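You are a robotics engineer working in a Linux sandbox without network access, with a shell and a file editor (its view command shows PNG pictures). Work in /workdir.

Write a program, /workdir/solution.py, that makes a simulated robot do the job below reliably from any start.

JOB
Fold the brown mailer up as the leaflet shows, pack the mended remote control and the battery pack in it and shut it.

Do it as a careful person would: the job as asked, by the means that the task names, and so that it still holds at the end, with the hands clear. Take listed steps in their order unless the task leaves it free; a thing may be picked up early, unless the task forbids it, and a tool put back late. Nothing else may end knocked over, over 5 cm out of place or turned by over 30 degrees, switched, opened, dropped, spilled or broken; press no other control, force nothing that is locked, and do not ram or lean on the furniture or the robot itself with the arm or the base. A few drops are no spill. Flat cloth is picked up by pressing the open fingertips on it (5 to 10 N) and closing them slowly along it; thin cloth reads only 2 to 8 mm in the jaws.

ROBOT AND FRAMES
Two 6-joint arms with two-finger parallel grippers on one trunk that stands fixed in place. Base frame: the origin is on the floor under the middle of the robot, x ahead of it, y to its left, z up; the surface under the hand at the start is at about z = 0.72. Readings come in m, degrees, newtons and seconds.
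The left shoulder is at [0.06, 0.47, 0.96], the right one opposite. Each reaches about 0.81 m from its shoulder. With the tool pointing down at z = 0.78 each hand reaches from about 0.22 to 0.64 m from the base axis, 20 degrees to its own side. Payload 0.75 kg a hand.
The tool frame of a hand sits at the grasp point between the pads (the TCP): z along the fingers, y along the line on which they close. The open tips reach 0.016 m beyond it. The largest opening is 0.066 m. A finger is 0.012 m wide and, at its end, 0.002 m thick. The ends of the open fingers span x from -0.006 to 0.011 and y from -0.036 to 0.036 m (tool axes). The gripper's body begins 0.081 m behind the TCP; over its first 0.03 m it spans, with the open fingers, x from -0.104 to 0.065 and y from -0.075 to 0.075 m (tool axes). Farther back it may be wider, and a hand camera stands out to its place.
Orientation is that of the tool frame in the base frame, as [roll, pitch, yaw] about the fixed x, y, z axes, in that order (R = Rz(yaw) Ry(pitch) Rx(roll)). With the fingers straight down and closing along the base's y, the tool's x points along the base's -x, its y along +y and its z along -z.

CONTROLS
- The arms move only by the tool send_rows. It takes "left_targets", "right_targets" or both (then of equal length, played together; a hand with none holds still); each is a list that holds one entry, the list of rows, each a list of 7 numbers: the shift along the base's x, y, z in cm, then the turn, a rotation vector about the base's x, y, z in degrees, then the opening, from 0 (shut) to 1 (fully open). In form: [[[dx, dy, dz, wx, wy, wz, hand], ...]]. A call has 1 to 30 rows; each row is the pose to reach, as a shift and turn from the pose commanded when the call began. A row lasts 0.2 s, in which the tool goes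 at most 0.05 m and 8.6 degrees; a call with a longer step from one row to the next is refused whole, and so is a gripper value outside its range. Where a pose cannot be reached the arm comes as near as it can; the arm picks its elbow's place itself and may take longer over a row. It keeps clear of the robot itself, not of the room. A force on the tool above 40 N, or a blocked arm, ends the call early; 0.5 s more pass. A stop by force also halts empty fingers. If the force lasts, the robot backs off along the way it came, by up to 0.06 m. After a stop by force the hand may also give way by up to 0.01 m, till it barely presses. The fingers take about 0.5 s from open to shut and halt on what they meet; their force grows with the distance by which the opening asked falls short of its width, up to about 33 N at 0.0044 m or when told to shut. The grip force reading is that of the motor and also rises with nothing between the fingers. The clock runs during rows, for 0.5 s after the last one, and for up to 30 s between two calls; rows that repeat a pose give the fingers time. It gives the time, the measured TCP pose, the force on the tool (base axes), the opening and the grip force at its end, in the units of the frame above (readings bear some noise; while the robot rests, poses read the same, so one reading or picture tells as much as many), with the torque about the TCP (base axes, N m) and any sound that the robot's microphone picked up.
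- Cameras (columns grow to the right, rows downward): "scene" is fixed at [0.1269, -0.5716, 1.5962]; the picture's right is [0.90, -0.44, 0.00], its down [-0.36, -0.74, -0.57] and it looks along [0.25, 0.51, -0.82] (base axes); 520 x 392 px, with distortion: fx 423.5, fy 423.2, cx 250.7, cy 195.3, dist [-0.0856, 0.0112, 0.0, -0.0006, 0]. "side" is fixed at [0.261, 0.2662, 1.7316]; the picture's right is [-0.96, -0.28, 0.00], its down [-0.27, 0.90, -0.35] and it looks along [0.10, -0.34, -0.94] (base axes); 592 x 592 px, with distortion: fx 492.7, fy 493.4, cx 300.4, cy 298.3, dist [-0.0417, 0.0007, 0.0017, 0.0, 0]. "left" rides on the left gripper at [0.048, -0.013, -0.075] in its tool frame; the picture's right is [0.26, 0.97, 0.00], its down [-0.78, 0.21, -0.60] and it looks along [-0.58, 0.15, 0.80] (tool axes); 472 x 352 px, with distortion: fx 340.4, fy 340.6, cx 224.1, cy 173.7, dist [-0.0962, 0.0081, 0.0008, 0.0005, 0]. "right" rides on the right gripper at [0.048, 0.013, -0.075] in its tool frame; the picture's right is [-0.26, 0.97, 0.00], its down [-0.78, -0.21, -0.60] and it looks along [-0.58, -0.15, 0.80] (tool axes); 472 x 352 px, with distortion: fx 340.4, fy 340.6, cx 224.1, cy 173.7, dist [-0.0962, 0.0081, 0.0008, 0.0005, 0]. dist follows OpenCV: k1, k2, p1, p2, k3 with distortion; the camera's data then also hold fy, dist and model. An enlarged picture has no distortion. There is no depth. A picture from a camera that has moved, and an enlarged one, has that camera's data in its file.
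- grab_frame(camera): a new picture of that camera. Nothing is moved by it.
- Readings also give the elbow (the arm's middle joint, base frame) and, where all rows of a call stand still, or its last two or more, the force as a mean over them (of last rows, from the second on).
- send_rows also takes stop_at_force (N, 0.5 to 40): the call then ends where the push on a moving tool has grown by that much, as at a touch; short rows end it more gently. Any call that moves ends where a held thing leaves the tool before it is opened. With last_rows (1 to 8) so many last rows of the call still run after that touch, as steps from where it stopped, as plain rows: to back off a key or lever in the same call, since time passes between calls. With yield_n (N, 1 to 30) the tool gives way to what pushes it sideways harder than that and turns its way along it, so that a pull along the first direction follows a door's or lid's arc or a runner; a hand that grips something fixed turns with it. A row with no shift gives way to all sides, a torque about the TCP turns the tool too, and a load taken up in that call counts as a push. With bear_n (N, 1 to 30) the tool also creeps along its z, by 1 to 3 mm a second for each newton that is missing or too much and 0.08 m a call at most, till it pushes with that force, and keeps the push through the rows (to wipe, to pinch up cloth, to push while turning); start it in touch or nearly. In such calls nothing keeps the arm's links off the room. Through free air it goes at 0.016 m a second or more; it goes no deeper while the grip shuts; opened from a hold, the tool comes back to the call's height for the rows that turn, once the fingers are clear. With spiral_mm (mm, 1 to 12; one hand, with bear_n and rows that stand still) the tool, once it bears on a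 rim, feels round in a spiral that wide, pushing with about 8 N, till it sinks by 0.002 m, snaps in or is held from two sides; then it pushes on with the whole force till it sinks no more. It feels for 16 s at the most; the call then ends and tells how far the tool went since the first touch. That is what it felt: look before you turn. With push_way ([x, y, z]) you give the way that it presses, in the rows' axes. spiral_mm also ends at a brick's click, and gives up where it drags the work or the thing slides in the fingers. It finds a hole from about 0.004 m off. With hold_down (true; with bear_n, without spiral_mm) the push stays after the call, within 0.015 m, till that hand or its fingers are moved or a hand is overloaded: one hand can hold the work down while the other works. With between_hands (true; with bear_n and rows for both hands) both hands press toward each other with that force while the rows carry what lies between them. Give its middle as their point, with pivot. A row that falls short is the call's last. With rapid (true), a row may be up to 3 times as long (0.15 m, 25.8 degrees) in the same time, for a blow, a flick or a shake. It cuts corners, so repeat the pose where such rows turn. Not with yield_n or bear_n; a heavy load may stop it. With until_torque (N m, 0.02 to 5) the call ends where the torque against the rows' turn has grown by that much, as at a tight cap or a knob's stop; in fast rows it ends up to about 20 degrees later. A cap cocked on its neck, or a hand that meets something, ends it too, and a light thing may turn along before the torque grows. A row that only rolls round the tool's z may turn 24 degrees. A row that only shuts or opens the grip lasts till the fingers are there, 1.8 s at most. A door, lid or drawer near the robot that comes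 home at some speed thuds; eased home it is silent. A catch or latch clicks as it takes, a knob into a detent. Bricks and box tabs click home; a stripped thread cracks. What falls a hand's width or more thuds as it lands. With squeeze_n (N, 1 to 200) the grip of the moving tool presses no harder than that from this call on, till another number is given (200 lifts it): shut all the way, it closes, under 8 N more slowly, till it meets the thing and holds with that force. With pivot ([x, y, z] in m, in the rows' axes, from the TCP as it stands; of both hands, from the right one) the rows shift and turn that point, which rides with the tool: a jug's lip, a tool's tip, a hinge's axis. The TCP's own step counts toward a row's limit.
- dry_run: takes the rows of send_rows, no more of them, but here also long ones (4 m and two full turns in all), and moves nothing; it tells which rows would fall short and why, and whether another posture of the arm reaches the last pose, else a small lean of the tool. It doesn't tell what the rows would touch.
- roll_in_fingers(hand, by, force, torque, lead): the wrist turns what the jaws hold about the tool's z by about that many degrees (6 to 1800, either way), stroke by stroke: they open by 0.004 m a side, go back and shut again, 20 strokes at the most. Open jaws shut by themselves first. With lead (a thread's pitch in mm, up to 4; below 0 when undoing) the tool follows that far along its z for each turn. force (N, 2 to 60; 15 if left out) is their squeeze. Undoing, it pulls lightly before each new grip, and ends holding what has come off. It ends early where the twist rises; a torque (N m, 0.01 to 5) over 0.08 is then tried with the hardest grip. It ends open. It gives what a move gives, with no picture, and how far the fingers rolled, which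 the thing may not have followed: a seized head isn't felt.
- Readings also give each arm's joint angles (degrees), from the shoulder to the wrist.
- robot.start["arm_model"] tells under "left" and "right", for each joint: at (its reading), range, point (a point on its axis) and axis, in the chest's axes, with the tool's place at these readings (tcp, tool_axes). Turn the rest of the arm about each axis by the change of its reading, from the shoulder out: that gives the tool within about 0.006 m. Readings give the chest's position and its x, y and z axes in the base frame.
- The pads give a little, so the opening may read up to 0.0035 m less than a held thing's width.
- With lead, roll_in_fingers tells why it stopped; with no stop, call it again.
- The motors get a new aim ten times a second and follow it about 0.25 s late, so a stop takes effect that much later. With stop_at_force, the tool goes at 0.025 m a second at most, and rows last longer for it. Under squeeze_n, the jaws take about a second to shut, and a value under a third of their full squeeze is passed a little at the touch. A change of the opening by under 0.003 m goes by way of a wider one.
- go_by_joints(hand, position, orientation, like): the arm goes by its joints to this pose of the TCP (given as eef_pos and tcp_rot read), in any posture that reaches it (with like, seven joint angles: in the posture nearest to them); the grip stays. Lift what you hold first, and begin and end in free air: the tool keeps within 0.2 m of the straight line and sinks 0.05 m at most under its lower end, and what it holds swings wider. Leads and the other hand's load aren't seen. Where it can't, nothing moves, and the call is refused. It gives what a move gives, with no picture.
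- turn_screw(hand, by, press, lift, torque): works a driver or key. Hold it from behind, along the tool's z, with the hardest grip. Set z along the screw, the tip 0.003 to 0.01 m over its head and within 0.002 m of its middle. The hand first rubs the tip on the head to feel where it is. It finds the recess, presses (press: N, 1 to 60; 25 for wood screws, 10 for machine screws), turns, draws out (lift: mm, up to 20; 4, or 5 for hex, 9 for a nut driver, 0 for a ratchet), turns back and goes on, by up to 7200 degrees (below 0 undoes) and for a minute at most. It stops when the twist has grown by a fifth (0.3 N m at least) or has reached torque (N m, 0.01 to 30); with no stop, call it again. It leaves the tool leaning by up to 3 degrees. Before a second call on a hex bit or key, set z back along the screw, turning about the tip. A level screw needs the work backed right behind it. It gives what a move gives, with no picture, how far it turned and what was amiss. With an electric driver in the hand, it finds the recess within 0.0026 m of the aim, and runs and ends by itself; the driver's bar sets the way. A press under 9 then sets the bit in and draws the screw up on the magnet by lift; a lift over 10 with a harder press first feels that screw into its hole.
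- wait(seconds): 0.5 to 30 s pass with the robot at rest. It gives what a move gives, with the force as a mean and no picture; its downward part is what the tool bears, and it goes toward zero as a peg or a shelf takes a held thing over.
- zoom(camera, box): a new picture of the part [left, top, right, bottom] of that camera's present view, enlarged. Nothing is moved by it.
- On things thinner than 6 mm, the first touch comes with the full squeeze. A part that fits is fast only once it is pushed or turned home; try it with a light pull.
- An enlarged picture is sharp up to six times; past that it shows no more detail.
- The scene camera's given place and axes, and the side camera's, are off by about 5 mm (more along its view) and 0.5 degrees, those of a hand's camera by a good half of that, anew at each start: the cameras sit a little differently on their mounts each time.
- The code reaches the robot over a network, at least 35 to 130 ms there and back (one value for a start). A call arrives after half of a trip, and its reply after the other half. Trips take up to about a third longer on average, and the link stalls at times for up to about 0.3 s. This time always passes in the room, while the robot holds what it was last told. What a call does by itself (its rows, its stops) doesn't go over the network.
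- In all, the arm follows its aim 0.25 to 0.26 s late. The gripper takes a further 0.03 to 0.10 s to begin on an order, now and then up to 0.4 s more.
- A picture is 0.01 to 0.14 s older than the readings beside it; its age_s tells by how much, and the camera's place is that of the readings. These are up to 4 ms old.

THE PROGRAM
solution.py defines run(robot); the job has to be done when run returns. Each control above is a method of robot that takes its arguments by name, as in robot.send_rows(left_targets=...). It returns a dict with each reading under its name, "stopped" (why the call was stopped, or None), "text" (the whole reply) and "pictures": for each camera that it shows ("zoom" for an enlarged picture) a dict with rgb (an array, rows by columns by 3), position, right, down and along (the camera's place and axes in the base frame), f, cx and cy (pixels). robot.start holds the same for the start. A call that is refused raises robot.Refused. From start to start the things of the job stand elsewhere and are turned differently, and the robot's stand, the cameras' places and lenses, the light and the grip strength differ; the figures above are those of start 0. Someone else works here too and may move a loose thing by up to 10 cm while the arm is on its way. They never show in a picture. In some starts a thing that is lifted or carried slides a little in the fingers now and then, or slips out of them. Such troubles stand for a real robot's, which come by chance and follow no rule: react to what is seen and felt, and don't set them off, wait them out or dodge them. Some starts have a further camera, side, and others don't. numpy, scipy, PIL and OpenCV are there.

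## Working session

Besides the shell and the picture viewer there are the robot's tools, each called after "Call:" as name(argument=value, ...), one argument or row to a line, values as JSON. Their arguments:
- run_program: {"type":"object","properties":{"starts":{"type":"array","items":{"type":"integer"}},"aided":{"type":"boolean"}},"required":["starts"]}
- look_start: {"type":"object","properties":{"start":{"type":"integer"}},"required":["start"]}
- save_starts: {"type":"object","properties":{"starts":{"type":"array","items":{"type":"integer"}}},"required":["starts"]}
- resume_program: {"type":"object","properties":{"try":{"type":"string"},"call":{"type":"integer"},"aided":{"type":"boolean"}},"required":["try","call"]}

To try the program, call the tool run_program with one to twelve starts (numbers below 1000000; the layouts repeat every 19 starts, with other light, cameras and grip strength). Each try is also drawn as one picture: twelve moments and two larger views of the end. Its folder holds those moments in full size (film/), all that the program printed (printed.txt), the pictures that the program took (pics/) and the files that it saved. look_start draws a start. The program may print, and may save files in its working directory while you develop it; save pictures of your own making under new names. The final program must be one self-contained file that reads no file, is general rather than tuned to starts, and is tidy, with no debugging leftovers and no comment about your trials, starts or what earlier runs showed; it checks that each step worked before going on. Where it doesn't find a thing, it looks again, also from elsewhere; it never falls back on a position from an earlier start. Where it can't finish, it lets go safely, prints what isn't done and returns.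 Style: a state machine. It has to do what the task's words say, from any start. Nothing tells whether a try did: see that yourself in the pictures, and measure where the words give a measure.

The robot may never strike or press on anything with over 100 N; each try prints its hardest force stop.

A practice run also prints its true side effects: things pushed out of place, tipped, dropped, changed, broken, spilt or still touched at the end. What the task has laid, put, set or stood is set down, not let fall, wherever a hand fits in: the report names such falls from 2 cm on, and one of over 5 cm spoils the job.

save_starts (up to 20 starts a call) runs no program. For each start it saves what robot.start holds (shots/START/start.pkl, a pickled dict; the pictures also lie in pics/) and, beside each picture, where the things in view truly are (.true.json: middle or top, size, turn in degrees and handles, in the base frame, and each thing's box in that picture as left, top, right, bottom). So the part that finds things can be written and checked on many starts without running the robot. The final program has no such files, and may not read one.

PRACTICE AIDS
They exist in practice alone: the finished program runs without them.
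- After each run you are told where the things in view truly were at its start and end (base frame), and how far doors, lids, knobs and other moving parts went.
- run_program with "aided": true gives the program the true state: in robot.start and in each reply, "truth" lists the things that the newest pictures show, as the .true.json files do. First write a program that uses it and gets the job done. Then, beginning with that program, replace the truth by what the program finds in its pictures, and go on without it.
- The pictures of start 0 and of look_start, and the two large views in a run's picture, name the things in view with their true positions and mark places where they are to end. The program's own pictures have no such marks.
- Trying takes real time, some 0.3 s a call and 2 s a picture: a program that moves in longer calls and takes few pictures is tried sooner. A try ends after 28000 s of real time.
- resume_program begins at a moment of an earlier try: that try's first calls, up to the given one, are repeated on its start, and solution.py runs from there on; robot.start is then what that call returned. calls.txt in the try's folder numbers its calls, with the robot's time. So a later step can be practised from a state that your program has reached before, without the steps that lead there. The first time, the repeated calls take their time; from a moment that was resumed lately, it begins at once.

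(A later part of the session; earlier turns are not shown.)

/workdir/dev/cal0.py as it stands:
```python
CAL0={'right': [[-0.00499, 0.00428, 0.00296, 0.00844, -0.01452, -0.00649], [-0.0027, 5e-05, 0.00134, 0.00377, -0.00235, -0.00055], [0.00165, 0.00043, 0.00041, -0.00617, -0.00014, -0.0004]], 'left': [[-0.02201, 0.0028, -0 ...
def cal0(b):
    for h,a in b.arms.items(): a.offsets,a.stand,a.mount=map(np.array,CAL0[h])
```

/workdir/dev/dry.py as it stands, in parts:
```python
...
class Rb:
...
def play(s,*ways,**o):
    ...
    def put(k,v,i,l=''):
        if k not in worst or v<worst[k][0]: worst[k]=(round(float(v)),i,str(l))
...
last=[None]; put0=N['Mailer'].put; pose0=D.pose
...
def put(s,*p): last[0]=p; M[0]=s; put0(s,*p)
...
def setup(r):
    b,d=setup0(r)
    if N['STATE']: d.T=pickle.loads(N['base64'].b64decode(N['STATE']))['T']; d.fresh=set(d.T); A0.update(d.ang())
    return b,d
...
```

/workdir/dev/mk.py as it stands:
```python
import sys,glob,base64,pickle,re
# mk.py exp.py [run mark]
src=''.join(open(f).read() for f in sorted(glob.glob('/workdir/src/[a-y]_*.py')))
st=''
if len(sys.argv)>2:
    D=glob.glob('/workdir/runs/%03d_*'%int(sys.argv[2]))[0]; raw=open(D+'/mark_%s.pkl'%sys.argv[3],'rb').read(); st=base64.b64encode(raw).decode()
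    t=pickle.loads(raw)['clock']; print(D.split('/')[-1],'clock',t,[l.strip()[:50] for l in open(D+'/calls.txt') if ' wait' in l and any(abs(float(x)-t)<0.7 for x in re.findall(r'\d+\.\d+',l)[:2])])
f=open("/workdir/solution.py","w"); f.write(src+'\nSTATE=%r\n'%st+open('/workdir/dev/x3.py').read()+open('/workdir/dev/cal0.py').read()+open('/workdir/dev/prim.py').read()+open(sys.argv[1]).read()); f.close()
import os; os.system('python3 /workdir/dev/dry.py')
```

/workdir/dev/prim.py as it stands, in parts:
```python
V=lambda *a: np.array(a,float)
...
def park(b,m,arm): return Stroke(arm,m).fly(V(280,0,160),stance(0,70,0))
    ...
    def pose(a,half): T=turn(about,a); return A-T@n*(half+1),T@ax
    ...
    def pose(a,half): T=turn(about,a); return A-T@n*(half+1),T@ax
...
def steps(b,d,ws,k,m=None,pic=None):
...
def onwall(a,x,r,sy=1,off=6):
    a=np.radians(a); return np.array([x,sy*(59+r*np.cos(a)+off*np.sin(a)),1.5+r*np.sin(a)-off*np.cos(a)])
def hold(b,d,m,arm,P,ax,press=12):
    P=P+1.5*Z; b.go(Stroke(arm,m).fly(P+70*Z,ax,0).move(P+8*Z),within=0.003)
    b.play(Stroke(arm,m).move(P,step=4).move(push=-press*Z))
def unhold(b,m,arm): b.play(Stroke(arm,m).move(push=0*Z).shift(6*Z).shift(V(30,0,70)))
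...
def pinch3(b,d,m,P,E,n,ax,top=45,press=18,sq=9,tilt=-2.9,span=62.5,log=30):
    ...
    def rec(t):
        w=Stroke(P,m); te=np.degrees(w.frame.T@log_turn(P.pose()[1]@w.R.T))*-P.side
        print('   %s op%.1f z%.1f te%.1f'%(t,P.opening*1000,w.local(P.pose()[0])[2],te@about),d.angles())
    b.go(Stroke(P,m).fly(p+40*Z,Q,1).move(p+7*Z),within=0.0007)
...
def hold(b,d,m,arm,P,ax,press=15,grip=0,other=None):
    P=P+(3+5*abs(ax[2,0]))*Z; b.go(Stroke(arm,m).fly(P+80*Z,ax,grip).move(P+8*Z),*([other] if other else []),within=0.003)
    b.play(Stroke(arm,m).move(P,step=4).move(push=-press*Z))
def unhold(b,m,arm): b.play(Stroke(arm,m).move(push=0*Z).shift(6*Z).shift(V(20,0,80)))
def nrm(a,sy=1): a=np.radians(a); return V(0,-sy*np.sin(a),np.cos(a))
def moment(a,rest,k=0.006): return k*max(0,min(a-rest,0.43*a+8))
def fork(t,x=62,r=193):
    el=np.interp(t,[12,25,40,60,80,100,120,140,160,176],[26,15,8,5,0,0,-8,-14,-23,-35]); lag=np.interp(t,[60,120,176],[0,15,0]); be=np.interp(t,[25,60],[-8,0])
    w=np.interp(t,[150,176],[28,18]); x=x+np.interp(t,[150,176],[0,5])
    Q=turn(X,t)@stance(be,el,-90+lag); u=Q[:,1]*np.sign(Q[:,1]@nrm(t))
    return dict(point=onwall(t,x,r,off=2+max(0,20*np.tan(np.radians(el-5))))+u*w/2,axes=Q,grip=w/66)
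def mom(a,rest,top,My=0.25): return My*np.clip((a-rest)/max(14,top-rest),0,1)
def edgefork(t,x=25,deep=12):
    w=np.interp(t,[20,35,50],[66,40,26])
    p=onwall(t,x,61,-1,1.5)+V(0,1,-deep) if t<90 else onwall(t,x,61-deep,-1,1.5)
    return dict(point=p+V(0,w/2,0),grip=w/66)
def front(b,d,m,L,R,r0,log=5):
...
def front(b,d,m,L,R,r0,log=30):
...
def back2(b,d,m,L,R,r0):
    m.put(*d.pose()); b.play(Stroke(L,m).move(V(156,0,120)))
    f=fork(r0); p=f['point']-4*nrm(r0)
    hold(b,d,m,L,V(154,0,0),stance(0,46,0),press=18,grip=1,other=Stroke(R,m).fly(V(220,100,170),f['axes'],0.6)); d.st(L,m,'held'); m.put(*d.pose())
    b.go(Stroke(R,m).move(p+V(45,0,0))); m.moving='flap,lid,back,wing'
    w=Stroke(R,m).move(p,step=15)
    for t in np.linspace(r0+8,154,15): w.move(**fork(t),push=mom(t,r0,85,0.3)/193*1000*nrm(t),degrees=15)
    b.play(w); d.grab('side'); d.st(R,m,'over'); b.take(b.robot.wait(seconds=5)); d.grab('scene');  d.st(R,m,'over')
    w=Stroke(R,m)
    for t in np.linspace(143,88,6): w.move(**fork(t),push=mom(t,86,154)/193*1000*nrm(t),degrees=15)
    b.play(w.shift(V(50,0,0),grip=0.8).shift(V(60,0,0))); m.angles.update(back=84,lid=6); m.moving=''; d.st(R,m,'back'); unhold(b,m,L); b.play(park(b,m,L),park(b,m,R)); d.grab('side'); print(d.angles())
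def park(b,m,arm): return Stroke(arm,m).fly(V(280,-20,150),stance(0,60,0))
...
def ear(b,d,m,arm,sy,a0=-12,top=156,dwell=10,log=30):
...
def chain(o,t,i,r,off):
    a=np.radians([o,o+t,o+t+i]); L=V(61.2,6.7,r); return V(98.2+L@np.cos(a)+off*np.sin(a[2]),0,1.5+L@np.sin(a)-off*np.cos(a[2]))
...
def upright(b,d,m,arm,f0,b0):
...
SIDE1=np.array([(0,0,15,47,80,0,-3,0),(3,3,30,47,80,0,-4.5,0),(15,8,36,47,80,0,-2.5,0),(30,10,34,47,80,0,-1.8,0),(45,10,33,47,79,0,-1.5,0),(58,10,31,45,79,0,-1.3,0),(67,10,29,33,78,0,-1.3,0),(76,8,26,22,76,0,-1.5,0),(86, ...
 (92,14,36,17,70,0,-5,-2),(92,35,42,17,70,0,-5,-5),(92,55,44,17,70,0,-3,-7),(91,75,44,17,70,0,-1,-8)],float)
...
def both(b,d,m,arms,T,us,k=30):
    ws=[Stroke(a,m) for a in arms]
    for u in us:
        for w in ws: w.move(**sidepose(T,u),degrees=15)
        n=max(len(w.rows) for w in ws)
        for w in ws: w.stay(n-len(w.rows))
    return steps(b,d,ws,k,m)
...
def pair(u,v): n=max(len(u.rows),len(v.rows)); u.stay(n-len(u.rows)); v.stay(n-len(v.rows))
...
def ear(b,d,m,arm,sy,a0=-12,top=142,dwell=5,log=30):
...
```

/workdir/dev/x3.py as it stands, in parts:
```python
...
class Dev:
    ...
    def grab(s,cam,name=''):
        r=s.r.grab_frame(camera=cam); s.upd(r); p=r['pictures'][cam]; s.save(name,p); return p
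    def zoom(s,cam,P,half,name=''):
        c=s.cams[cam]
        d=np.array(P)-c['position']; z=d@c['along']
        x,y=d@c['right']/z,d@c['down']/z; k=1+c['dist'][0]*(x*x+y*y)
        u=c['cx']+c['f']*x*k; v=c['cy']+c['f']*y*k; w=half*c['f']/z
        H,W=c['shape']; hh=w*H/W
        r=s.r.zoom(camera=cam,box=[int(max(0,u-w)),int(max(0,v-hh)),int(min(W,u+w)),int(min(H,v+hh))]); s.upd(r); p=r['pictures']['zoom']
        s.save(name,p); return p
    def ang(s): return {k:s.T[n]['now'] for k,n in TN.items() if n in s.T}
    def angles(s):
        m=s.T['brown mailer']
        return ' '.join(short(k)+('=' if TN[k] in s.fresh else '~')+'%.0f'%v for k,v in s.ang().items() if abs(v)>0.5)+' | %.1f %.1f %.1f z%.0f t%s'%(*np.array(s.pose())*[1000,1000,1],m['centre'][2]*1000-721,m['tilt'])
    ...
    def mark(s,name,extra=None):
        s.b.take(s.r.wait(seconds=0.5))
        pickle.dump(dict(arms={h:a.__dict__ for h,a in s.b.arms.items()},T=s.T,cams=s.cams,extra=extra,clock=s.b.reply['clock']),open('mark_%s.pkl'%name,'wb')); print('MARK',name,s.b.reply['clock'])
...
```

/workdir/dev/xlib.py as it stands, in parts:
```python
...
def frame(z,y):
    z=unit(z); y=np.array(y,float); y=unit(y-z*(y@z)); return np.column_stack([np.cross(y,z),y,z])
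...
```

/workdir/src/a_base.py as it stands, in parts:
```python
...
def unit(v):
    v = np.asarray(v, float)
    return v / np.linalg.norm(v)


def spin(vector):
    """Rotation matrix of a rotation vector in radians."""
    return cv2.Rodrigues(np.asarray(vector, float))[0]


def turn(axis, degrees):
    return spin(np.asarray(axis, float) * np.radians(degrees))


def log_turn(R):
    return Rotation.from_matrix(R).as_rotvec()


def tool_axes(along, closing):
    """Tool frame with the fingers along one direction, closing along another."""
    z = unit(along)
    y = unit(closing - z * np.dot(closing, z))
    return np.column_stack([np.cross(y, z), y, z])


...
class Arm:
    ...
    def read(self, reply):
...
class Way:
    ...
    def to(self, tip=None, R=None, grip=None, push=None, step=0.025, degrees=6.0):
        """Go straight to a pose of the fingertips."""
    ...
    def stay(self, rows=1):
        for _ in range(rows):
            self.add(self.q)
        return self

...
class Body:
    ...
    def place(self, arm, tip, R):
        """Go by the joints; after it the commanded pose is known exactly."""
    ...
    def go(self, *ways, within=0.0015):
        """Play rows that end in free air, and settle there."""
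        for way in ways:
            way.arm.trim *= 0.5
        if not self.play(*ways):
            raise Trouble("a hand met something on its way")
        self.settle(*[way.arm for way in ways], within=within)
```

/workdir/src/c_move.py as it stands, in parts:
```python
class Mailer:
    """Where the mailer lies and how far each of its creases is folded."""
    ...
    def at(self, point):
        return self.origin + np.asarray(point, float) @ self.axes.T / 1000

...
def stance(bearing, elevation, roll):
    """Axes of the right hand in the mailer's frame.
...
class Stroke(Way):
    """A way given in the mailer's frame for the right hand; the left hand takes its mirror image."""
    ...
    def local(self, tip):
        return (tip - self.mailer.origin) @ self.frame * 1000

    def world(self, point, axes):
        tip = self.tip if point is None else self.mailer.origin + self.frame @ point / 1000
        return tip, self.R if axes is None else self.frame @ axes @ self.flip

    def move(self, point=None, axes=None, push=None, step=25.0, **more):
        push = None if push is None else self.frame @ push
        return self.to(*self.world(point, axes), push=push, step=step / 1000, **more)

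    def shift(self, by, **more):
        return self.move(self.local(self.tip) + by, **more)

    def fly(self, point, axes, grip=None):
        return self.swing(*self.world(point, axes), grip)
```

Call:
resume_program(
  try="052_start0",
  call=137,
  aided=true,
)

```text
start 0: the program ran to its end; ended at 335 s after 13 calls; force stops 0; side effects: post box right side is still touched; post box right inner is still touched; post box left side is still touched; post box left inner is still touched; picture: runs/053_start0/film.png
truly, at the start (base frame, m): brown mailer middle [0.339, 0.045, 0.721], turned -97.0 degrees; mended remote control middle [0.27, -0.321, 0.728], turned -86.0 degrees; brown mailer inside top [0.343, 0.044, 0.723], turned -97.0 degrees; battery pack middle [0.475, -0.362, 0.728], turned -88.0 degrees; brown mailer back wall middle [0.428, 0.034, 0.721], turned to -0.0 degrees (shut 90.0, open 0.0); brown mailer front wall middle [0.25, 0.055, 0.721], turned to 0.0 degrees (shut 90.0, open 0.0); brown mailer left outer wall middle [0.354, 0.173, 0.721], turned to -0.0 degrees (shut 90.0, open 0.0); brown mailer right outer wall middle [0.324, -0.083, 0.721], turned to -0.0 degrees (shut 90.0, open 0.0); brown mailer left back ear middle [0.441, 0.155, 0.721], turned to 0.0 degrees (shut 90.0, open 0.0); brown mailer right back ear middle [0.412, -0.086, 0.721], turned to 0.0 degrees (shut 90.0, open 0.0); brown mailer left front ear middle [0.265, 0.175, 0.721], turned to -0.0 degrees (shut 90.0, open 0.0); brown mailer left wall top middle [0.358, 0.206, 0.721], turned to 0.0 degrees (shut 90.0, open 0.0); brown mailer right front ear middle [0.237, -0.065, 0.721], turned to -0.0 degrees (shut 90.0, open 0.0); brown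 mailer lid middle [0.515, 0.024, 0.721], turned to -0.0 degrees (shut 90.0, open 0.0); brown mailer right wall top middle [0.32, -0.117, 0.721], turned to 0.0 degrees (shut 90.0, open 0.0); brown mailer right inner wall middle [0.316, -0.15, 0.721], turned to 0.0 degrees (shut 90.0, open 0.0)
truly, at the end (base frame, m): brown mailer middle [0.389, -0.009, 0.722], turned -94.0 degrees; mended remote control middle [0.27, -0.321, 0.728], turned -86.0 degrees; brown mailer inside top [0.393, -0.009, 0.723], turned -94.0 degrees; battery pack middle [0.475, -0.362, 0.728], turned -88.0 degrees; brown mailer right inner wall middle [0.384, -0.085, 0.765], turned to 105.8 degrees (shut 90.0, open 0.0); brown mailer right wall top middle [0.383, -0.106, 0.786], turned to 35.6 degrees (shut 90.0, open 0.0); brown mailer left wall top middle [0.396, 0.088, 0.785], turned to 36.5 degrees (shut 90.0, open 0.0); brown mailer left inner wall middle [0.394, 0.066, 0.766], turned to 100.8 degrees (shut 90.0, open 0.0); brown mailer right outer wall middle [0.382, -0.108, 0.753], turned to 89.0 degrees (shut 90.0, open 0.0); brown mailer left front ear middle [0.355, 0.089, 0.756], turned to 89.1 degrees (shut 90.0, open 0.0); brown mailer left outer wall middle [0.396, 0.09, 0.752], turned to 88.8 degrees (shut 90.0, open 0.0); brown mailer right front ear middle [0.342, -0.101, 0.757], turned to 89.2 degrees (shut 90.0, open 0.0); brown mailer right back ear middle [0.423, -0.107, 0.757], turned to 89.2 degrees (shut 90.0, open 0.0); brown mailer left back ear middle [0.436, 0.083, 0.756], turned to 89.2 degrees (shut 90.0, open 0.0); brown mailer front wall middle [0.323, -0.005, 0.751], turned to 75.3 degrees (shut 90.0, open 0.0); brown mailer right lid wing middle [0.46, -0.124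, 0.84], turned to -1.0 degrees (shut 90.0, open 0.0)
truly, parts that move: brown mailer back wall turns from 90 (shut) to 0 (open) degrees: -0 at the start, -0 to 145.2 on the way, 85.7 at the end; brown mailer front wall turns from 90 (shut) to 0 (open) degrees: 0 at the start, 0 to 147 on the way, 75.3 at the end; brown mailer left outer wall turns from 90 (shut) to 0 (open) degrees: -0 at the start, -0.2 to 92.9 on the way, 88.8 at the end; brown mailer right outer wall turns from 90 (shut) to 0 (open) degrees: -0 at the start, -0.2 to 91.9 on the way, 89 at the end; brown mailer left back ear turns from 90 (shut) to 0 (open) degrees: 0 at the start, -19 to 148.8 on the way, 89.2 at the end; brown mailer right back ear turns from 90 (shut) to 0 (open) degrees: 0 at the start, -6.4 to 146.5 on the way, 89.2 at the end; brown mailer left front ear turns from 90 (shut) to 0 (open) degrees: -0 at the start, -23 to 142.2 on the way, 89.1 at the end; brown mailer left wall top turns from 90 (shut) to 0 (open) degrees: 0 at the start, -0.4 to 55.6 on the way, 36.5 at the end
front~85 back~92 lid~10 flap~1 Rfe=76 Rbe=77 Rw=-1 Rt=1 Ri=12 Lfe=75 Lbe=79 Lw=1 Li=15 | 375.8 -8.6 -93.5 z1 t0
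  0 r tip [72.9 -9.3 60.2] miss [-1.9 -1.3  2.5] F [-3.4  0.9  9.6] op 0.0 | front~85 back~92 Ro=92 Rt=56 Ri=60 Lo=93 Lt=56 Li=56 z0
rest r tip [168.5  -9.4  85.8] miss [ 0.1 -1.4  0.2] F [ 1.3  0.4 -0.9] op 66.2 | front~85 back~92 Ro=46 Rt=28 Ri=35 Lo=46 Lt=28 Li=36 z0
front~85 back~92 lid~10 flap~1 Rfe=76 Rbe=78 Rw=-1 Ro=46 Rt=28 Ri=35 Lfe=75 Lbe=79 Lw=1 Lo=46 Lt=28 Li=36 | 381.1 -8.9 -94.4 z0 t0
MARK h 325.3
  0 r tip [137.7  -8.3  87.4] miss [-0.8 -0.3  1.4] F [ 3.  -2.2  0.6] op 66.1 | front~85 back~92 Ro=58 Rt=31 Ri=38 Lo=58 Lt=32 Li=41 z0
  2 r tip [102.2  -7.7  74.7] miss [-0.3  0.3  1.2] F [ 2.4 -1.3  2.1] op 66.2 | front~85 back~92 Ro=75 Rt=37 Ri=45 Lo=76 Lt=36 Li=46 z0
  4 r tip [81.8 -7.3 54.7] miss [0.9 0.7 0.3] F [ 3.1 -1.4  2.9] op 55.9 | front=74 back~92 Ro=83 Rt=46 Ri=56 Lo=86 Lt=44 Li=56 z0
  6 r tip [77.6 -7.1 43.7] miss [-0.9  0.9  3.5] F [ 0.9 -0.5  6.6] op 48.6 | front=74 back~92 Ro=90 Rt=34 Ri=82 Lo=87 Lt=49 Li=70 z0
stopped: stopped in row 2 (left hand): the held thing left the tool; the commanded pose is now the measured one
  8 r tip [80.9 -6.9 34.9] miss [0. 0. 0.] F [-1.1  1.6  2.1] op 38.6 | front=75 back~92 Ro=90 Rt=35 Ri=99 Lo=89 Lt=41 Li=91 z0
stopped: stopped in row 3 (right hand): the held thing left the tool; the commanded pose is now the measured one
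front=75 back~92 lid~10 flap~1 Rfe=95 Rbe=95 Rw=-1 Ro=91 Rt=37 Ri=97 Lfe=89 Lbe=89 Lw~1 Lo=89 Lt=36 Li=103 | 388.1 -10.0 -94.1 z3 t1
MARK i 334.9
```

View /workdir/runs/053_start0/film.png

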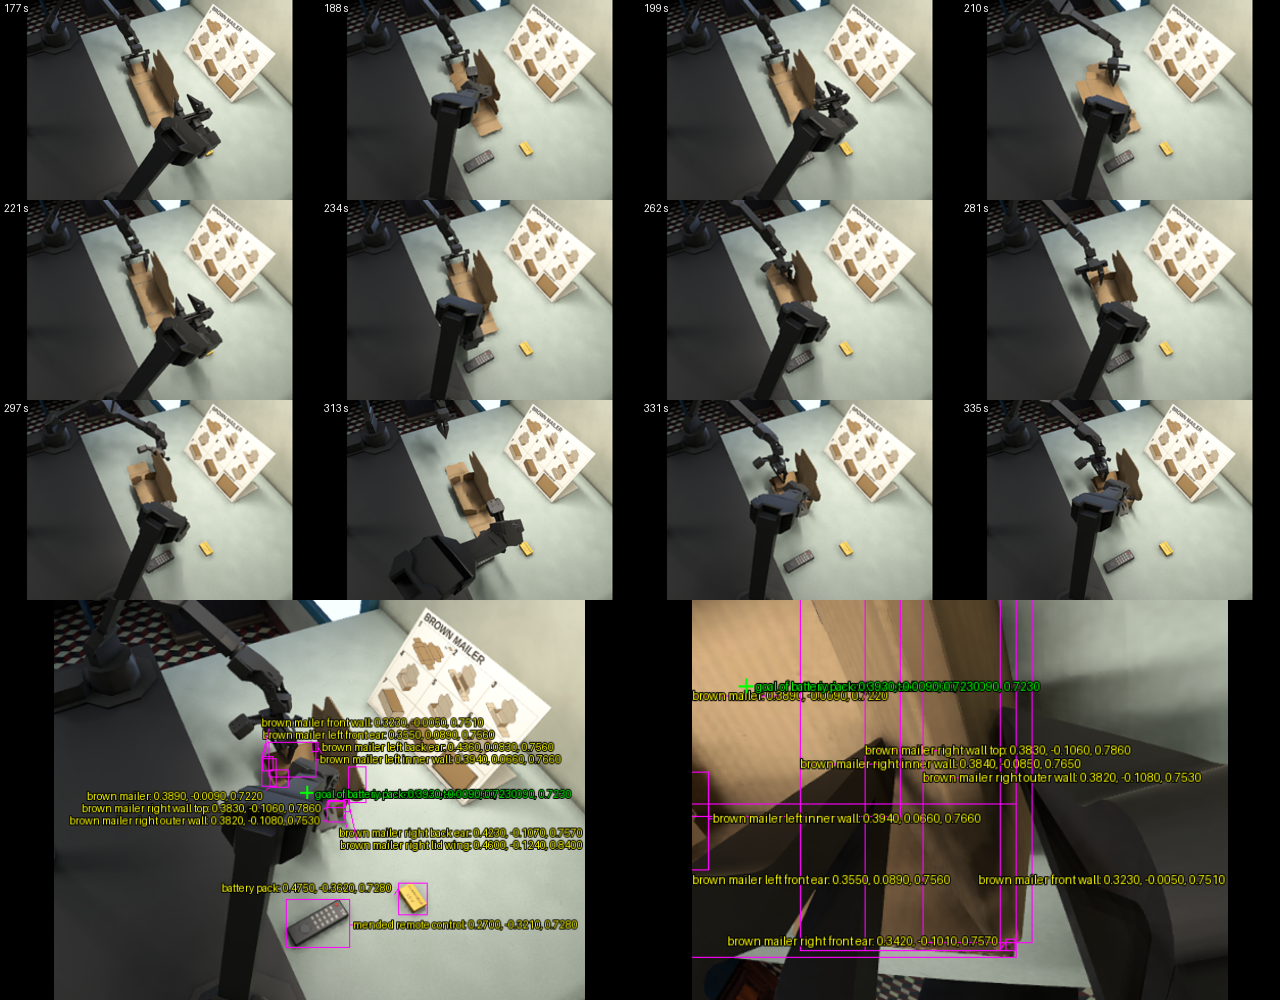

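```bash
cd /workdir; ls runs/053_start0 runs/053_start0/pics runs/053_start0/film | head -90; cat runs/053_start0/calls.txt | tail -14 | cut -c1-150
```

```text
runs/053_start0:
calls.txt
film
film.png
mark_h.pkl
mark_i.pkl
pics
printed.txt
solution.py
v01_.pkl
v01_.png
v02_.pkl
v02_.png

runs/053_start0/film:
00_177s.png
01_188s.png
02_199s.png
03_210s.png
04_221s.png
05_234s.png
06_262s.png
07_281s.png
08_297s.png
09_313s.png
10_331s.png
11_335s.png

runs/053_start0/pics:
178_scene.json
178_scene.png
189_side.json
189_side.png
137 312.8 s wait
138 312.9 s grab_frame
139 316.0 s send_rows
140 321.7 s send_rows
141 324.2 s send_rows
142 325.3 s wait
143 326.4 s send_rows
144 327.5 s send_rows
145 329.0 s send_rows
146 330.6 s send_rows
147 331.9 s send_rows
148 332.0 s grab_frame
149 333.8 s send_rows
150 334.9 s wait
```

```bash
cd /workdir
cat >> dev/prim.py <<'E'
LEAN=8
def sidepose(T,u,y=-6):
    o,t,i,r,el,Ax,Fx,Fz=[np.interp(u,np.arange(len(T)),c) for c in T.T]; phi=o+t+i; deep=58.4-r
    ax=turn(X,np.interp(phi,[40,110],[0,LEAN]))@turn(Z,np.interp(phi,[60,140],[-8,0]))@stance(0,el,-90); e=np.radians(el); down=V(np.sin(e),0,-np.cos(e))
    B=chain(o,t,i,58.4,1.5)+V(2.2+deep*np.tan(np.radians(el-65)),0,-deep) if phi<103 else chain(o,t,i,r,np.interp(phi,[103,180,225,270],[3.7,2.5,2,1.5]))
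    w=np.clip((Ax-B[0])/down[0],0,66)
    return dict(point=B+down*w/2+y*Y,axes=ax,grip=w/66,push=V(Fx,0,Fz))
E
cat > dev/e35.py <<'E'
def run(robot):
    b,d=setup(robot); cal0(b); L,R=b.left,b.right; d.grab('scene'); m=Mailer(*d.pose()); m.angles['back']=85; arms=(R,L)
    d.angles0=d.angles; d.angles=lambda:' '.join(w for w in d.angles0().split() if w[:2] in('Ro','Rt','Ri','Lo','Lt','Li','fr','ba','Rf','Rb') or w[0] in 'z3')
    m.moving='inner,top,outer'; f=sidepose(SIDE1,0)
    b.go(*[Stroke(a,m).fly(f['point']+V(10,0,60),f['axes'],0).move(f['point']+V(6,0,0)) for a in arms])
    d.st0=d.st; d.st=lambda *a: None; u0=-0.5
    for u in (3,5,7,8,9,10,11,12):
        both(b,d,m,arms,SIDE1,np.arange(u0+0.5,u+0.1,0.5)); u0=u; d.zoom('side',m.at(V(0,0,40)),0.15); d.zoom('side',m.at(V(0,-60,40)),0.03); d.zoom('side',m.at(V(0,60,40)),0.03); d.st0(R,m,u)
E
python3 dev/mk.py dev/e35.py 52 g
```

```text
dry ok, about 13 s
052_start0 clock 313.5 ['137 313.5 s wait']
```

Call:
resume_program(
  try="052_start0",
  call=137,
  aided=true,
)

```text
start 0: the program ran to its end; ended at 337 s after 34 calls; force stops 0; side effects: post box right inner is still touched; post box left inner is still touched; picture: runs/054_start0/film.png
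truly, at the start (base frame, m): brown mailer middle [0.339, 0.045, 0.721], turned -97.0 degrees; mended remote control middle [0.27, -0.321, 0.728], turned -86.0 degrees; brown mailer inside top [0.343, 0.044, 0.723], turned -97.0 degrees; battery pack middle [0.475, -0.362, 0.728], turned -88.0 degrees; brown mailer back wall middle [0.428, 0.034, 0.721], turned to -0.0 degrees (shut 90.0, open 0.0); brown mailer front wall middle [0.25, 0.055, 0.721], turned to 0.0 degrees (shut 90.0, open 0.0); brown mailer left outer wall middle [0.354, 0.173, 0.721], turned to -0.0 degrees (shut 90.0, open 0.0); brown mailer right outer wall middle [0.324, -0.083, 0.721], turned to -0.0 degrees (shut 90.0, open 0.0); brown mailer left back ear middle [0.441, 0.155, 0.721], turned to 0.0 degrees (shut 90.0, open 0.0); brown mailer right back ear middle [0.412, -0.086, 0.721], turned to 0.0 degrees (shut 90.0, open 0.0); brown mailer left front ear middle [0.265, 0.175, 0.721], turned to -0.0 degrees (shut 90.0, open 0.0); brown mailer left wall top middle [0.358, 0.206, 0.721], turned to 0.0 degrees (shut 90.0, open 0.0); brown mailer right front ear middle [0.237, -0.065, 0.721], turned to -0.0 degrees (shut 90.0, open 0.0); brown mailer lid middle [0.515, 0.024, 0.721], turned to -0.0 degrees (shut 90.0, open 0.0); brown mailer right wall top middle [0.32, -0.117, 0.721], turned to 0.0 degrees (shut 90.0, open 0.0); brown mailer right inner wall middle [0.316, -0.15, 0.721], turned to 0.0 degrees (shut 90.0, open 0.0)
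truly, at the end (base frame, m): brown mailer middle [0.374, -0.008, 0.721], turned -93.0 degrees; mended remote control middle [0.27, -0.321, 0.728], turned -86.0 degrees; brown mailer inside top [0.378, -0.008, 0.723], turned -93.0 degrees; battery pack middle [0.475, -0.362, 0.728], turned -88.0 degrees; brown mailer right wall top middle [0.368, -0.106, 0.785], turned to 50.6 degrees (shut 90.0, open 0.0); brown mailer left wall top middle [0.38, 0.091, 0.785], turned to 55.4 degrees (shut 90.0, open 0.0); brown mailer left inner wall middle [0.378, 0.063, 0.771], turned to 69.3 degrees (shut 90.0, open 0.0); brown mailer right inner wall middle [0.37, -0.079, 0.769], turned to 78.9 degrees (shut 90.0, open 0.0); brown mailer right outer wall middle [0.368, -0.107, 0.752], turned to 87.5 degrees (shut 90.0, open 0.0); brown mailer left outer wall middle [0.38, 0.092, 0.752], turned to 87.3 degrees (shut 90.0, open 0.0); brown mailer right front ear middle [0.328, -0.1, 0.756], turned to 88.7 degrees (shut 90.0, open 0.0); brown mailer left front ear middle [0.34, 0.09, 0.756], turned to 88.7 degrees (shut 90.0, open 0.0); brown mailer right back ear middle [0.408, -0.105, 0.756], turned to 88.9 degrees (shut 90.0, open 0.0); brown mailer left back ear middle [0.419, 0.085, 0.756], turned to 88.8 degrees (shut 90.0, open 0.0); brown mailer front wall middle [0.308, -0.004, 0.751], turned to 76.5 degrees (shut 90.0, open 0.0); brown mailer right lid wing middle [0.441, -0.121, 0.84], turned to -1.0 degrees (shut 90.0, open 0.0)
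truly, parts that move: brown mailer back wall turns from 90 (shut) to 0 (open) degrees: -0 at the start, -0 to -0 on the way, -0 at the end; brown mailer front wall turns from 90 (shut) to 0 (open) degrees: 0 at the start, 0 to 76.5 on the way, 76.5 at the end; brown mailer left outer wall turns from 90 (shut) to 0 (open) degrees: -0 at the start, -0 to 94.1 on the way, 87.3 at the end; brown mailer right outer wall turns from 90 (shut) to 0 (open) degrees: -0 at the start, -0 to 94 on the way, 87.5 at the end; brown mailer left back ear turns from 90 (shut) to 0 (open) degrees: 0 at the start, 0 to 111.2 on the way, 88.8 at the end; brown mailer right back ear turns from 90 (shut) to 0 (open) degrees: 0 at the start, 0 to 110.5 on the way, 88.9 at the end; brown mailer left front ear turns from 90 (shut) to 0 (open) degrees: -0 at the start, -0 to 107.2 on the way, 88.7 at the end; brown mailer left wall top turns from 90 (shut) to 0 (open) degrees: 0 at the start, -0.4 to 57.6 on the way, 55.4 at the end
3 r tip [178.7  -6.8  80.7] miss [-0.5 -0.8  0. ] F [ 1.4 -0.  -1.8] op 0.0 | front~85 back~92 Rfe=76 Rbe=77 Ro=26 Rt=12 Ri=35 Lo=27 Lt=12 Li=38 374.1 z1
5 r tip [131.9  -5.9 104.2] miss [0.8 0.1 0. ] F [ 3.3 -1.6  1.6] op 0.0 | front~85 back~92 Rfe=79 Rbe=80 Ro=51 Rt=13 Ri=37 Lo=52 Lt=13 Li=39 374.4 z0
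7 r tip [108.5  -5.9  90.6] miss [-1.1  0.1  1.2] F [ 1.2 -0.2  3.3] op 0.0 | front~85 back~92 Rfe=85 Rbe=86 Ro=75 Rt=7 Ri=26 Lo=78 Lt=7 Li=28 375.0 z0
8 r tip [96.2 -7.  86.6] miss [-0.9 -1.   0.8] F [ 4.  -2.   1.2] op 0.0 | front~85 back~92 Rfe=88 Rbe=89 Ro=86 Rt=5 Ri=23 Lo=87 Lt=6 Li=26 375.0 z0
9 r tip [80.2 -7.4 83.2] miss [-2.5 -1.4  1.2] F [ 6.  -2.1  2.9] op 0.0 | front~85 back~92 Rfe=106 Rbe=109 Ro=94 Rt=12 Ri=31 Lo=94 Lt=14 Li=36 374.5 z0
10 r tip [73.  -7.7 76.1] miss [-2.8 -1.7  2.2] F [ 5.2 -2.   4.6] op 0.0 | front~85 back~92 Rfe=107 Rbe=110 Ro=94 Rt=32 Ri=37 Lo=94 Lt=32 Li=40 374.5 z0
11 r tip [71.3 -7.5 67. ] miss [-2.  -1.5  1.6] F [ 2.6 -1.4  6.1] op 0.0 | front~85 back~92 Rfe=102 Rbe=102 Ro=93 Rt=60 Ri=37 Lo=93 Lt=58 Li=40 374.5 z0
12 r tip [72.  -7.3 62.4] miss [-2.8 -1.3  4.7] F [-1.1 -0.8 11.6] op 0.0 | front=76 back~92 Rfe=89 Rbe=89 Ro=88 Rt=51 Ri=79 Lo=87 Lt=55 Li=69 374.0 z0
```

```bash
cd /workdir
cat >> dev/prim.py <<'E'
def align(a,b):
    c=np.cross(unit(a),unit(b)); s=np.linalg.norm(c); return spin(c/s*np.arctan2(s,unit(a)@unit(b))) if s>1e-9 else np.eye(3)
def pinchD(b,d,m,P,beta=33,top=50,press=22,sq=15,tilt=-2.9,k=0.5,log=30,gap=3):
    m.put(*d.pose()); be=np.radians(beta); n=V(-np.sin(be),np.cos(be),0); wd=V(np.cos(be),np.sin(be),0)
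    A=V(154,-55.2-gap+67*n[1]-5*wd[1],3); ax=turn(np.cross(-n,Z),tilt)@tool_axes(-Z,n)
    if ax[:,0]@wd>0: ax=ax@np.diag([-1,-1,1])
    c=turn(np.cross(-n,Z),tilt)@n; span=67-gap/n[1]; B0=A-c*span+5*wd; H=V(159.4,0,1.5)
    def pose(t,half=None):
        B=H+turn(-Y,t)@(B0-H); T=turn(-Y,k*t); At=A+5*abs((T@wd)[2])*Z; T=align(T@(B0-A),B-At)@T
        half=(np.linalg.norm(B-At)-1.2)/2 if half is None else half
        return At-T@c*(half+1),T@ax
    p,Q=pose(0,33)
    def rec(t):
        w=Stroke(P,m); te=np.degrees(w.frame.T@log_turn(P.pose()[1]@w.R.T))*-P.side
        print('   %s op%.1f z%.1f'%(t,P.opening*1000,w.local(P.pose()[0])[2]),te,d.angles())
    b.go(Stroke(P,m).fly(p+40*Z,Q,1).move(p+7*Z),within=0.0007)
    b.play(Stroke(P,m).move(p,step=4).move(push=-press*Z)); rec('P')
    b.play(Stroke(P,m).move(*pose(0),grip=59/66).stay(),squeeze_n=sq); rec('S')
    u=Stroke(P,m)
    for a in np.arange(1.5,10,2): u.move(*pose(a),grip=50/66)
    for a in np.arange(14,top+1,6): u.move(*pose(a))
    steps(b,d,[u],log); ok=P.opening>0.054
    b.play(Stroke(P,m).move(*pose(top,33),grip=1,push=-4*Z).stay().move(push=0*Z).shift(8*Z-3*n).shift(50*Z-10*n-10*X),squeeze_n=200); rec('off')
    if P.lost: b.place(P,*P.pose())
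    return ok
E
cat > dev/e36.py <<'E'
def run(robot):
    b,d=setup(robot); cal0(b); L,R=b.left,b.right; m=Mailer(*d.pose())
    pinchD(b,d,m,R,log=2); b.play(park(b,m,R))
    pinchD(b,d,m,L,log=2,k=0.8,sq=12); d.grab('side'); print(d.angles())
E
python3 dev/mk.py dev/e36.py 22 a
```

```text
dry ok, about 33 s
022_start0 clock 16.3 ['12 16.3 s wait']
```

Call:
resume_program(
  try="022_start0",
  call=12,
  aided=true,
)

```text
start 0: the program ran to its end; ended at 58 s after 28 calls; force stops 0; side effects: none; picture: runs/055_start0/film.png
truly, at the start (base frame, m): brown mailer middle [0.339, 0.045, 0.721], turned -97.0 degrees; mended remote control middle [0.27, -0.321, 0.728], turned -86.0 degrees; brown mailer inside top [0.343, 0.044, 0.723], turned -97.0 degrees; battery pack middle [0.475, -0.362, 0.728], turned -88.0 degrees; brown mailer back wall middle [0.428, 0.034, 0.721], turned to -0.0 degrees (shut 90.0, open 0.0); brown mailer front wall middle [0.25, 0.055, 0.721], turned to 0.0 degrees (shut 90.0, open 0.0); brown mailer left outer wall middle [0.354, 0.173, 0.721], turned to -0.0 degrees (shut 90.0, open 0.0); brown mailer right outer wall middle [0.324, -0.083, 0.721], turned to -0.0 degrees (shut 90.0, open 0.0); brown mailer left back ear middle [0.441, 0.155, 0.721], turned to 0.0 degrees (shut 90.0, open 0.0); brown mailer right back ear middle [0.412, -0.086, 0.721], turned to 0.0 degrees (shut 90.0, open 0.0); brown mailer left front ear middle [0.265, 0.175, 0.721], turned to -0.0 degrees (shut 90.0, open 0.0); brown mailer left wall top middle [0.358, 0.206, 0.721], turned to 0.0 degrees (shut 90.0, open 0.0); brown mailer right front ear middle [0.237, -0.065, 0.721], turned to -0.0 degrees (shut 90.0,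 open 0.0); brown mailer lid middle [0.515, 0.024, 0.721], turned to -0.0 degrees (shut 90.0, open 0.0); brown mailer right wall top middle [0.32, -0.117, 0.721], turned to 0.0 degrees (shut 90.0, open 0.0); brown mailer right inner wall middle [0.316, -0.15, 0.721], turned to 0.0 degrees (shut 90.0, open 0.0)
truly, at the end (base frame, m): brown mailer middle [0.323, 0.003, 0.722], turned -91.0 degrees; mended remote control middle [0.27, -0.321, 0.728], turned -86.0 degrees; brown mailer inside top [0.327, 0.003, 0.723], turned -91.0 degrees; battery pack middle [0.475, -0.362, 0.728], turned -88.0 degrees; brown mailer left wall top middle [0.325, 0.166, 0.722], turned to 1.1 degrees (shut 90.0, open 0.0); brown mailer left outer wall middle [0.325, 0.132, 0.721], turned to -0.0 degrees (shut 90.0, open 0.0); brown mailer left front ear middle [0.237, 0.125, 0.722], turned to 0.2 degrees (shut 90.0, open 0.0); brown mailer left inner wall middle [0.326, 0.199, 0.722], turned to -0.5 degrees (shut 90.0, open 0.0); brown mailer left back ear middle [0.413, 0.123, 0.722], turned to 0.2 degrees (shut 90.0, open 0.0); brown mailer right inner wall middle [0.321, -0.192, 0.73], turned to -1.1 degrees (shut 90.0, open 0.0); brown mailer front wall middle [0.234, 0.004, 0.722], turned to 0.2 degrees (shut 90.0, open 0.0); brown mailer right wall top middle [0.321, -0.16, 0.722], turned to 14.2 degrees (shut 90.0, open 0.0); brown mailer back wall middle [0.413, 0.002, 0.722], turned to 0.0 degrees (shut 90.0, open 0.0); brown mailer right outer wall middle [0.322, -0.126, 0.721], turned to 0.0 degrees (shut 90.0, open 0.0); brown mailer right front ear middle [0.234, -0.117, 0.722], turned to 0.0 degrees (shut 90.0, open 0.0); brown mailer left lid wing middle [0.503, 0.11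, 0.722], turned to 0.1 degrees (shut 90.0, open 0.0)
truly, parts that move: brown mailer back wall turns from 90 (shut) to 0 (open) degrees: -0 at the start, -0 to -0 on the way, 0 at the end; brown mailer front wall turns from 90 (shut) to 0 (open) degrees: 0 at the start, 0 to 0.2 on the way, 0.2 at the end; brown mailer left outer wall turns from 90 (shut) to 0 (open) degrees: -0 at the start, -0.1 to -0 on the way, -0 at the end; brown mailer right outer wall turns from 90 (shut) to 0 (open) degrees: -0 at the start, -0.2 to -0 on the way, 0 at the end; brown mailer left back ear turns from 90 (shut) to 0 (open) degrees: 0 at the start, 0 to 0.2 on the way, 0.2 at the end; brown mailer right back ear turns from 90 (shut) to 0 (open) degrees: 0 at the start, 0 to 0 on the way, 0 at the end; brown mailer left front ear turns from 90 (shut) to 0 (open) degrees: -0 at the start, -0 to 0.2 on the way, 0.2 at the end; brown mailer left wall top turns from 90 (shut) to 0 (open) degrees: 0 at the start, 0 to 8.4 on the way, 1.1 at the end
   P op66.0 z2.0 [-0.3 -0.1 -0.4]  | 322.3 3.9 -90.9 z1 t0
   S op60.3 z1.9 [-0.6 -0.  -0.4] Rt=1 | 321.1 2.9 -91.0 z1 t0
       [57.6] Rt=3 Ri=1 | 320.9 2.9 -91.0 z1 t0
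       [57.5] Rt=5 Ri=4 | 320.9 2.9 -91.0 z1 t0
       [57.4] Rt=8 Ri=7 | 320.7 2.9 -90.9 z0 t0
       [56.5] Rt=16 Ri=12 | 320.7 2.9 -90.9 z0 t0
       [55.4] Rt=27 Ri=13 | 320.7 2.9 -90.9 z0 t0
       [54.4] Rt=40 Ri=13 | 320.7 3.0 -90.9 z0 t0
   off op66.1 z69.2 [-0.1 -0.4 -0.6] Rt=14 Ri=-1 | 322.1 4.9 -90.6 z1 t0
   P op65.5 z1.5 [-0.1 -0.2 -0.1] Rt=14 Ri=-1 | 322.1 4.9 -90.6 z1 t0
   S op61.2 z1.3 [-0.3 -0.4 -0. ] Rt=14 Ri=-1 | 320.7 5.8 -90.6 z1 t0
       [57.4] Rt=14 Ri=-1 Lt=2 Li=1 | 320.3 5.8 -90.6 z1 t0
       [56.9] Rt=14 Ri=-1 Lt=5 Li=3 | 320.3 5.8 -90.6 z1 t0
       [56.7] Rt=14 Ri=-1 Lt=8 Li=6 | 320.3 5.8 -90.6 z1 t0
       [51.7] Rt=14 Ri=-1 Lt=1 | 320.2 5.8 -90.6 z1 t0
       [49.4] Rt=14 Ri=-1 Lt=1 | 320.1 5.9 -90.7 z1 t0
       [49.0] Rt=14 Ri=-1 Lt=1 | 320.1 5.8 -90.7 z1 t0
   off op66.2 z73.5 [ 0.2  0.5 -0.1] Rt=14 Ri=-1 Lt=1 | 323.1 2.8 -90.7 z1 t0
Rt=14 Ri=-1 Lt=1 | 323.1 2.8 -90.7 z1 t0
```

```bash
cd /workdir
cp dev/prim.py dev/prim_old.py
python3 - <<'E'
import re
s=open('/workdir/dev/prim_old.py').read()
import ast
t=ast.parse(s); last={}
for n in t.body:
    name=n.name if isinstance(n,ast.FunctionDef) else n.targets[0].id
    last[name]=ast.get_source_segment(s,n)
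keep=['V','drag','park','steps','onwall','pinch3','hold','unhold','nrm','moment','fork','mom','edgefork','onear','earpose','earn','ear','chain','upright','pair','align','LEAN','both']
open('/workdir/dev/prim.py','w').write('\n'.join(last[k] for k in keep)+'\n')
E
cat >> dev/prim.py <<'E'
def pinchD(b,d,m,P,beta=33,top=52,press=22,sq=16,tilt=-2.9,k=0.5,log=30,gap=3,yaw=2.0):
    m.put(*d.pose()); be=np.radians(beta); n=V(-np.sin(be),np.cos(be),0); wd=V(np.cos(be),np.sin(be),0)
    A=V(154,-55.2-gap+67*n[1]-5*wd[1],3); ax=turn(np.cross(-n,Z),tilt)@tool_axes(-Z,n)
    if ax[:,0]@wd>0: ax=ax@np.diag([-1,-1,1])
    c=turn(np.cross(-n,Z),tilt)@n; span=67-gap/n[1]; B0=A-c*span+5*wd; H=V(159.4,0,1.5)
    def pose(t,half=None):
        B=H+turn(-Y,t)@(B0-H); T=turn(-Y,k*t); At=A+5*abs((T@wd)[2])*Z; T=align(T@(B0-A),B-At)@T
        T=turn(T@Z,yaw*np.interp(t,[0,6,35,50],[0,1,1,0.3]))@T
        half=(np.linalg.norm(B-At)-1.2)/2 if half is None else half
        return At-T@c*(half+1),T@ax
    p,Q=pose(0,33)
    b.go(Stroke(P,m).fly(p+40*Z,Q,1).move(p+7*Z),within=0.0007)
    b.play(Stroke(P,m).move(p,step=4).move(push=-press*Z))
    b.play(Stroke(P,m).move(*pose(0),grip=59/66).stay(),squeeze_n=sq)
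    u=Stroke(P,m)
    for a in np.arange(1.5,10,2): u.move(*pose(a),grip=48/66)
    for a in np.arange(16,top+1,6): u.move(*pose(a))
    steps(b,d,[u],log); ok=P.opening>0.052
    b.play(Stroke(P,m).move(*pose(top,33),grip=1,push=-4*Z).stay().move(push=0*Z).shift(8*Z-3*n).shift(50*Z-10*n-10*X),squeeze_n=200); print('pinchD',ok,d.angles())
    if P.lost: b.place(P,*P.pose())
    return ok
def back1(b,d,m,L,R,r0,goal=V(0.39,0,-90)):
    m.put(*d.pose()); H=V(-25,-20,3); HA=stance(10,48,-90); m.moving='flap,lid,back,wing'
    hold(b,d,m,L,H-3*Z,HA,press=17); m.put(*d.pose())
    f=fork(r0-1); p=f['point']-4*Z
    b.go(Stroke(R,m).fly(p+V(45,0,70),f['axes'],28/66).move(p+V(36,0,4)))
    w=Stroke(R,m).move(p,step=12)
    for t in np.arange(16,107,6): w.move(**fork(t),push=moment(t,12,0.004)/193*1000*nrm(t),degrees=12)
    for t in (94,82,72,62): w.move(**fork(t),push=moment(t,46,0.004)/193*1000*nrm(t),degrees=15)
    b.play(w); d.st(R,m,'up')
    u,v=Stroke(L,m),Stroke(R,m); p0=np.array([*m.origin[:2],m.yaw]); n=8
    for k in range(1,n+1):
        m.put(*(p0+(goal-p0)*k/n)); p,Q=Stroke(L,m).world(H,HA); u.to(p,Q,push=10*(0.4*unit(p-u.tip)-Z))
        f=fork(62); v.to(*Stroke(R,m).world(f['point'],f['axes']))
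    b.play(u,v)
    b.play(Stroke(L,m).move(push=-10*Z),Stroke(R,m).move(**fork(46),push=0*Z,degrees=10).shift(V(50,0,0),grip=0.6).shift(V(30,0,0)).move(V(170,80,150)))
    b.play(Stroke(L,m).move(push=0*Z).shift(6*Z).shift(V(20,0,80)).shift(V(130,0,20))); m.angles.update(back=45,lid=5); m.moving=''; print('back1',d.angles())
def front(b,d,m,L,R,r0,F=18):
    m.put(*d.pose()); ax=stance(0,58,0); p=edgefork(r0)['point']-6*Y; p[2]=max(p[2],8); m.moving='front'
    hold(b,d,m,L,V(22,5,0),stance(15,58,30),press=16,other=Stroke(R,m).fly(p+V(60,0,60),ax,1)); m.put(*d.pose())
    b.go(Stroke(R,m).move(p))
    def force(t,r0,top): a=np.radians(t); return mom(t,r0,top,0.3)/55*1000*(nrm(t,-1)+np.interp(t,[0,90,100,115,150],[0.5,0,0,0.8,0.1])*V(0,np.cos(a),-np.sin(a)))
    w=Stroke(R,m).move(**edgefork(r0),push=3*Y)
    for t in np.linspace(r0+5,112,14): w.move(**edgefork(t),push=force(t,r0,45))
    b.play(w); d.st(R,m,112)
    b.play(Stroke(L,m).move(push=0*Z).shift(6*Z).shift(V(45,15,75)).shift(V(70,0,10))); d.st(R,m,112)
    w=Stroke(R,m)
    for t in np.linspace(118,150,6): w.move(**edgefork(t),push=force(t,r0,45))
    b.play(w.move(push=F*unit(V(0,0.3,-1))).stay(10)); d.st(R,m,'press')
    w=Stroke(R,m)
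    for t in np.linspace(146,104,6): w.move(**edgefork(t),push=mom(t,88,150)/49*1000*unit(V(0,0.3,-1)))
    b.play(w.move(onwall(84,25,49,-1,1.5)+V(0,8,3),grip=44/66,push=0*Z).shift(V(20,0,50)).shift(V(80,0,30))); m.angles['front']=86; m.moving=''; print('front',d.angles())
def back2(b,d,m,L,R,r0,F=18):
    m.put(*d.pose()); f=fork(r0); p=f['point']-4*nrm(r0)
    hold(b,d,m,L,V(154,0,0),stance(0,46,0),press=18,grip=1,other=Stroke(R,m).fly(V(220,100,170),f['axes'],0.6)); m.put(*d.pose())
    b.go(Stroke(R,m).move(p+V(45,0,0))); m.moving='flap,lid,back,wing'
    w=Stroke(R,m).move(p,step=15)
    for t in np.linspace(r0+8,140,13): w.move(**fork(t),push=mom(t,r0,95,0.3)/193*1000*nrm(t),degrees=15)
    b.play(w); d.st(R,m,'over'); m.put(*d.pose())
    ax=stance(28,50,0)
    b.play(Stroke(L,m).move(push=0*Z).shift(6*Z).shift(V(30,20,60),grip=0).move(V(150,75,90),ax).move(onwall(128,25,48,off=30)).move(onwall(128,25,48,off=10))); d.st(L,m,'above')
    u,v=Stroke(L,m),Stroke(R,m)
    for t in np.linspace(130,152,5):
        u.move(onwall(t,25,48,off=5.5),push=0.3/48*1000*(nrm(t)-2*Z)/3,degrees=15); v.move(**fork(t+6),push=0*Z,degrees=15); pair(u,v)
    u.move(push=F*unit(V(0,-0.15,-1))).stay(10); b.play(u,v); d.st(L,m,'press')
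    u,v=Stroke(L,m),Stroke(R,m)
    u.move(onwall(148,25,48,off=6),push=-5*Z).move(onwall(140,25,48,off=12),push=0*Z).move(onwall(130,25,48,off=40)).move(V(120,110,110)); v.move(**fork(154)).move(**fork(148)).move(**fork(140))
    b.play(u,v)
    w=Stroke(R,m)
    for t in np.linspace(132,90,6): w.move(**fork(t),push=mom(t,88,150)/193*1000*nrm(t),degrees=15)
    b.play(w.shift(V(50,0,0),grip=0.8).shift(V(60,0,0))); m.angles.update(back=86,lid=8); m.moving=''; d.st(R,m,'back')
E
cat > dev/e37.py <<'E'
def run(robot):
    b,d=setup(robot); cal0(b); L,R=b.left,b.right; m=Mailer(*d.pose())
    d.angles0=d.angles; d.angles=lambda:' '.join(w for w in d.angles0().split() if w[:2] in('fr','ba','Rt','Lt','Ri','Li','li') or w[0] in 'z3')
    pinchD(b,d,m,L,log=3); b.play(park(b,m,L)); pinchD(b,d,m,R,log=3)
    T=turn(Z,-4); pinch3(b,d,m,R,V(107,117.2,0),T@-Y,T@stance(0,95,0)); d.mark('c')
    back1(b,d,m,L,R,d.ang()['back'])
    pinch3(b,d,m,R,V(70,-120,0),Y,stance(0,80,0)); d.mark('d')
    front(b,d,m,L,R,d.ang()['front']); back2(b,d,m,L,R,min(50,d.ang()['back']))
    d.angles=lambda:' '.join(w for w in d.angles0().split() if w[:2] in('fr','ba','Rf','Lf','Rb','Lb') or w[0] in 'z3')
    m.put(*d.pose()); hold(b,d,m,L,V(154,0,0),stance(0,46,0),press=18,grip=1); d.mark('e'); m.put(*d.pose())
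    ear(b,d,m,R,1); ear(b,d,m,R,-1)
    unhold(b,m,L); hold(b,d,m,R,V(154,0,0),stance(0,46,0),press=18,grip=1); m.put(*d.pose())
    ear(b,d,m,L,1); ear(b,d,m,L,-1); m.put(*d.pose())
    upright(b,d,m,L,80,80); unhold(b,m,R); b.play(park(b,m,L),park(b,m,R)); d.grab('side'); print(d.angles0()); d.mark('g')
E
python3 dev/mk.py dev/e37.py 22 a
```

```text
line [677, 624, 544, 318] of 24 {'hands': (-2, 20, 'd405')}
line [677, 624, 545] of 3 {'hands': (-2, 1, 'd405')}
line [677, 626, 318] of 24 {'rroom': (2, 23, '[ 22.  68.  63.  88.  51. 148.]'), 'rtable': (-21, 23, 'rail')}
DRY FAIL Trouble('the right arm cannot reach there') [(677, "back1(b,d,m,L,R,d.ang()['back'])"), (627, 'w=Stroke(R,m).move(p,step=12)')]
022_start0 clock 16.3 ['12 16.3 s wait']
```

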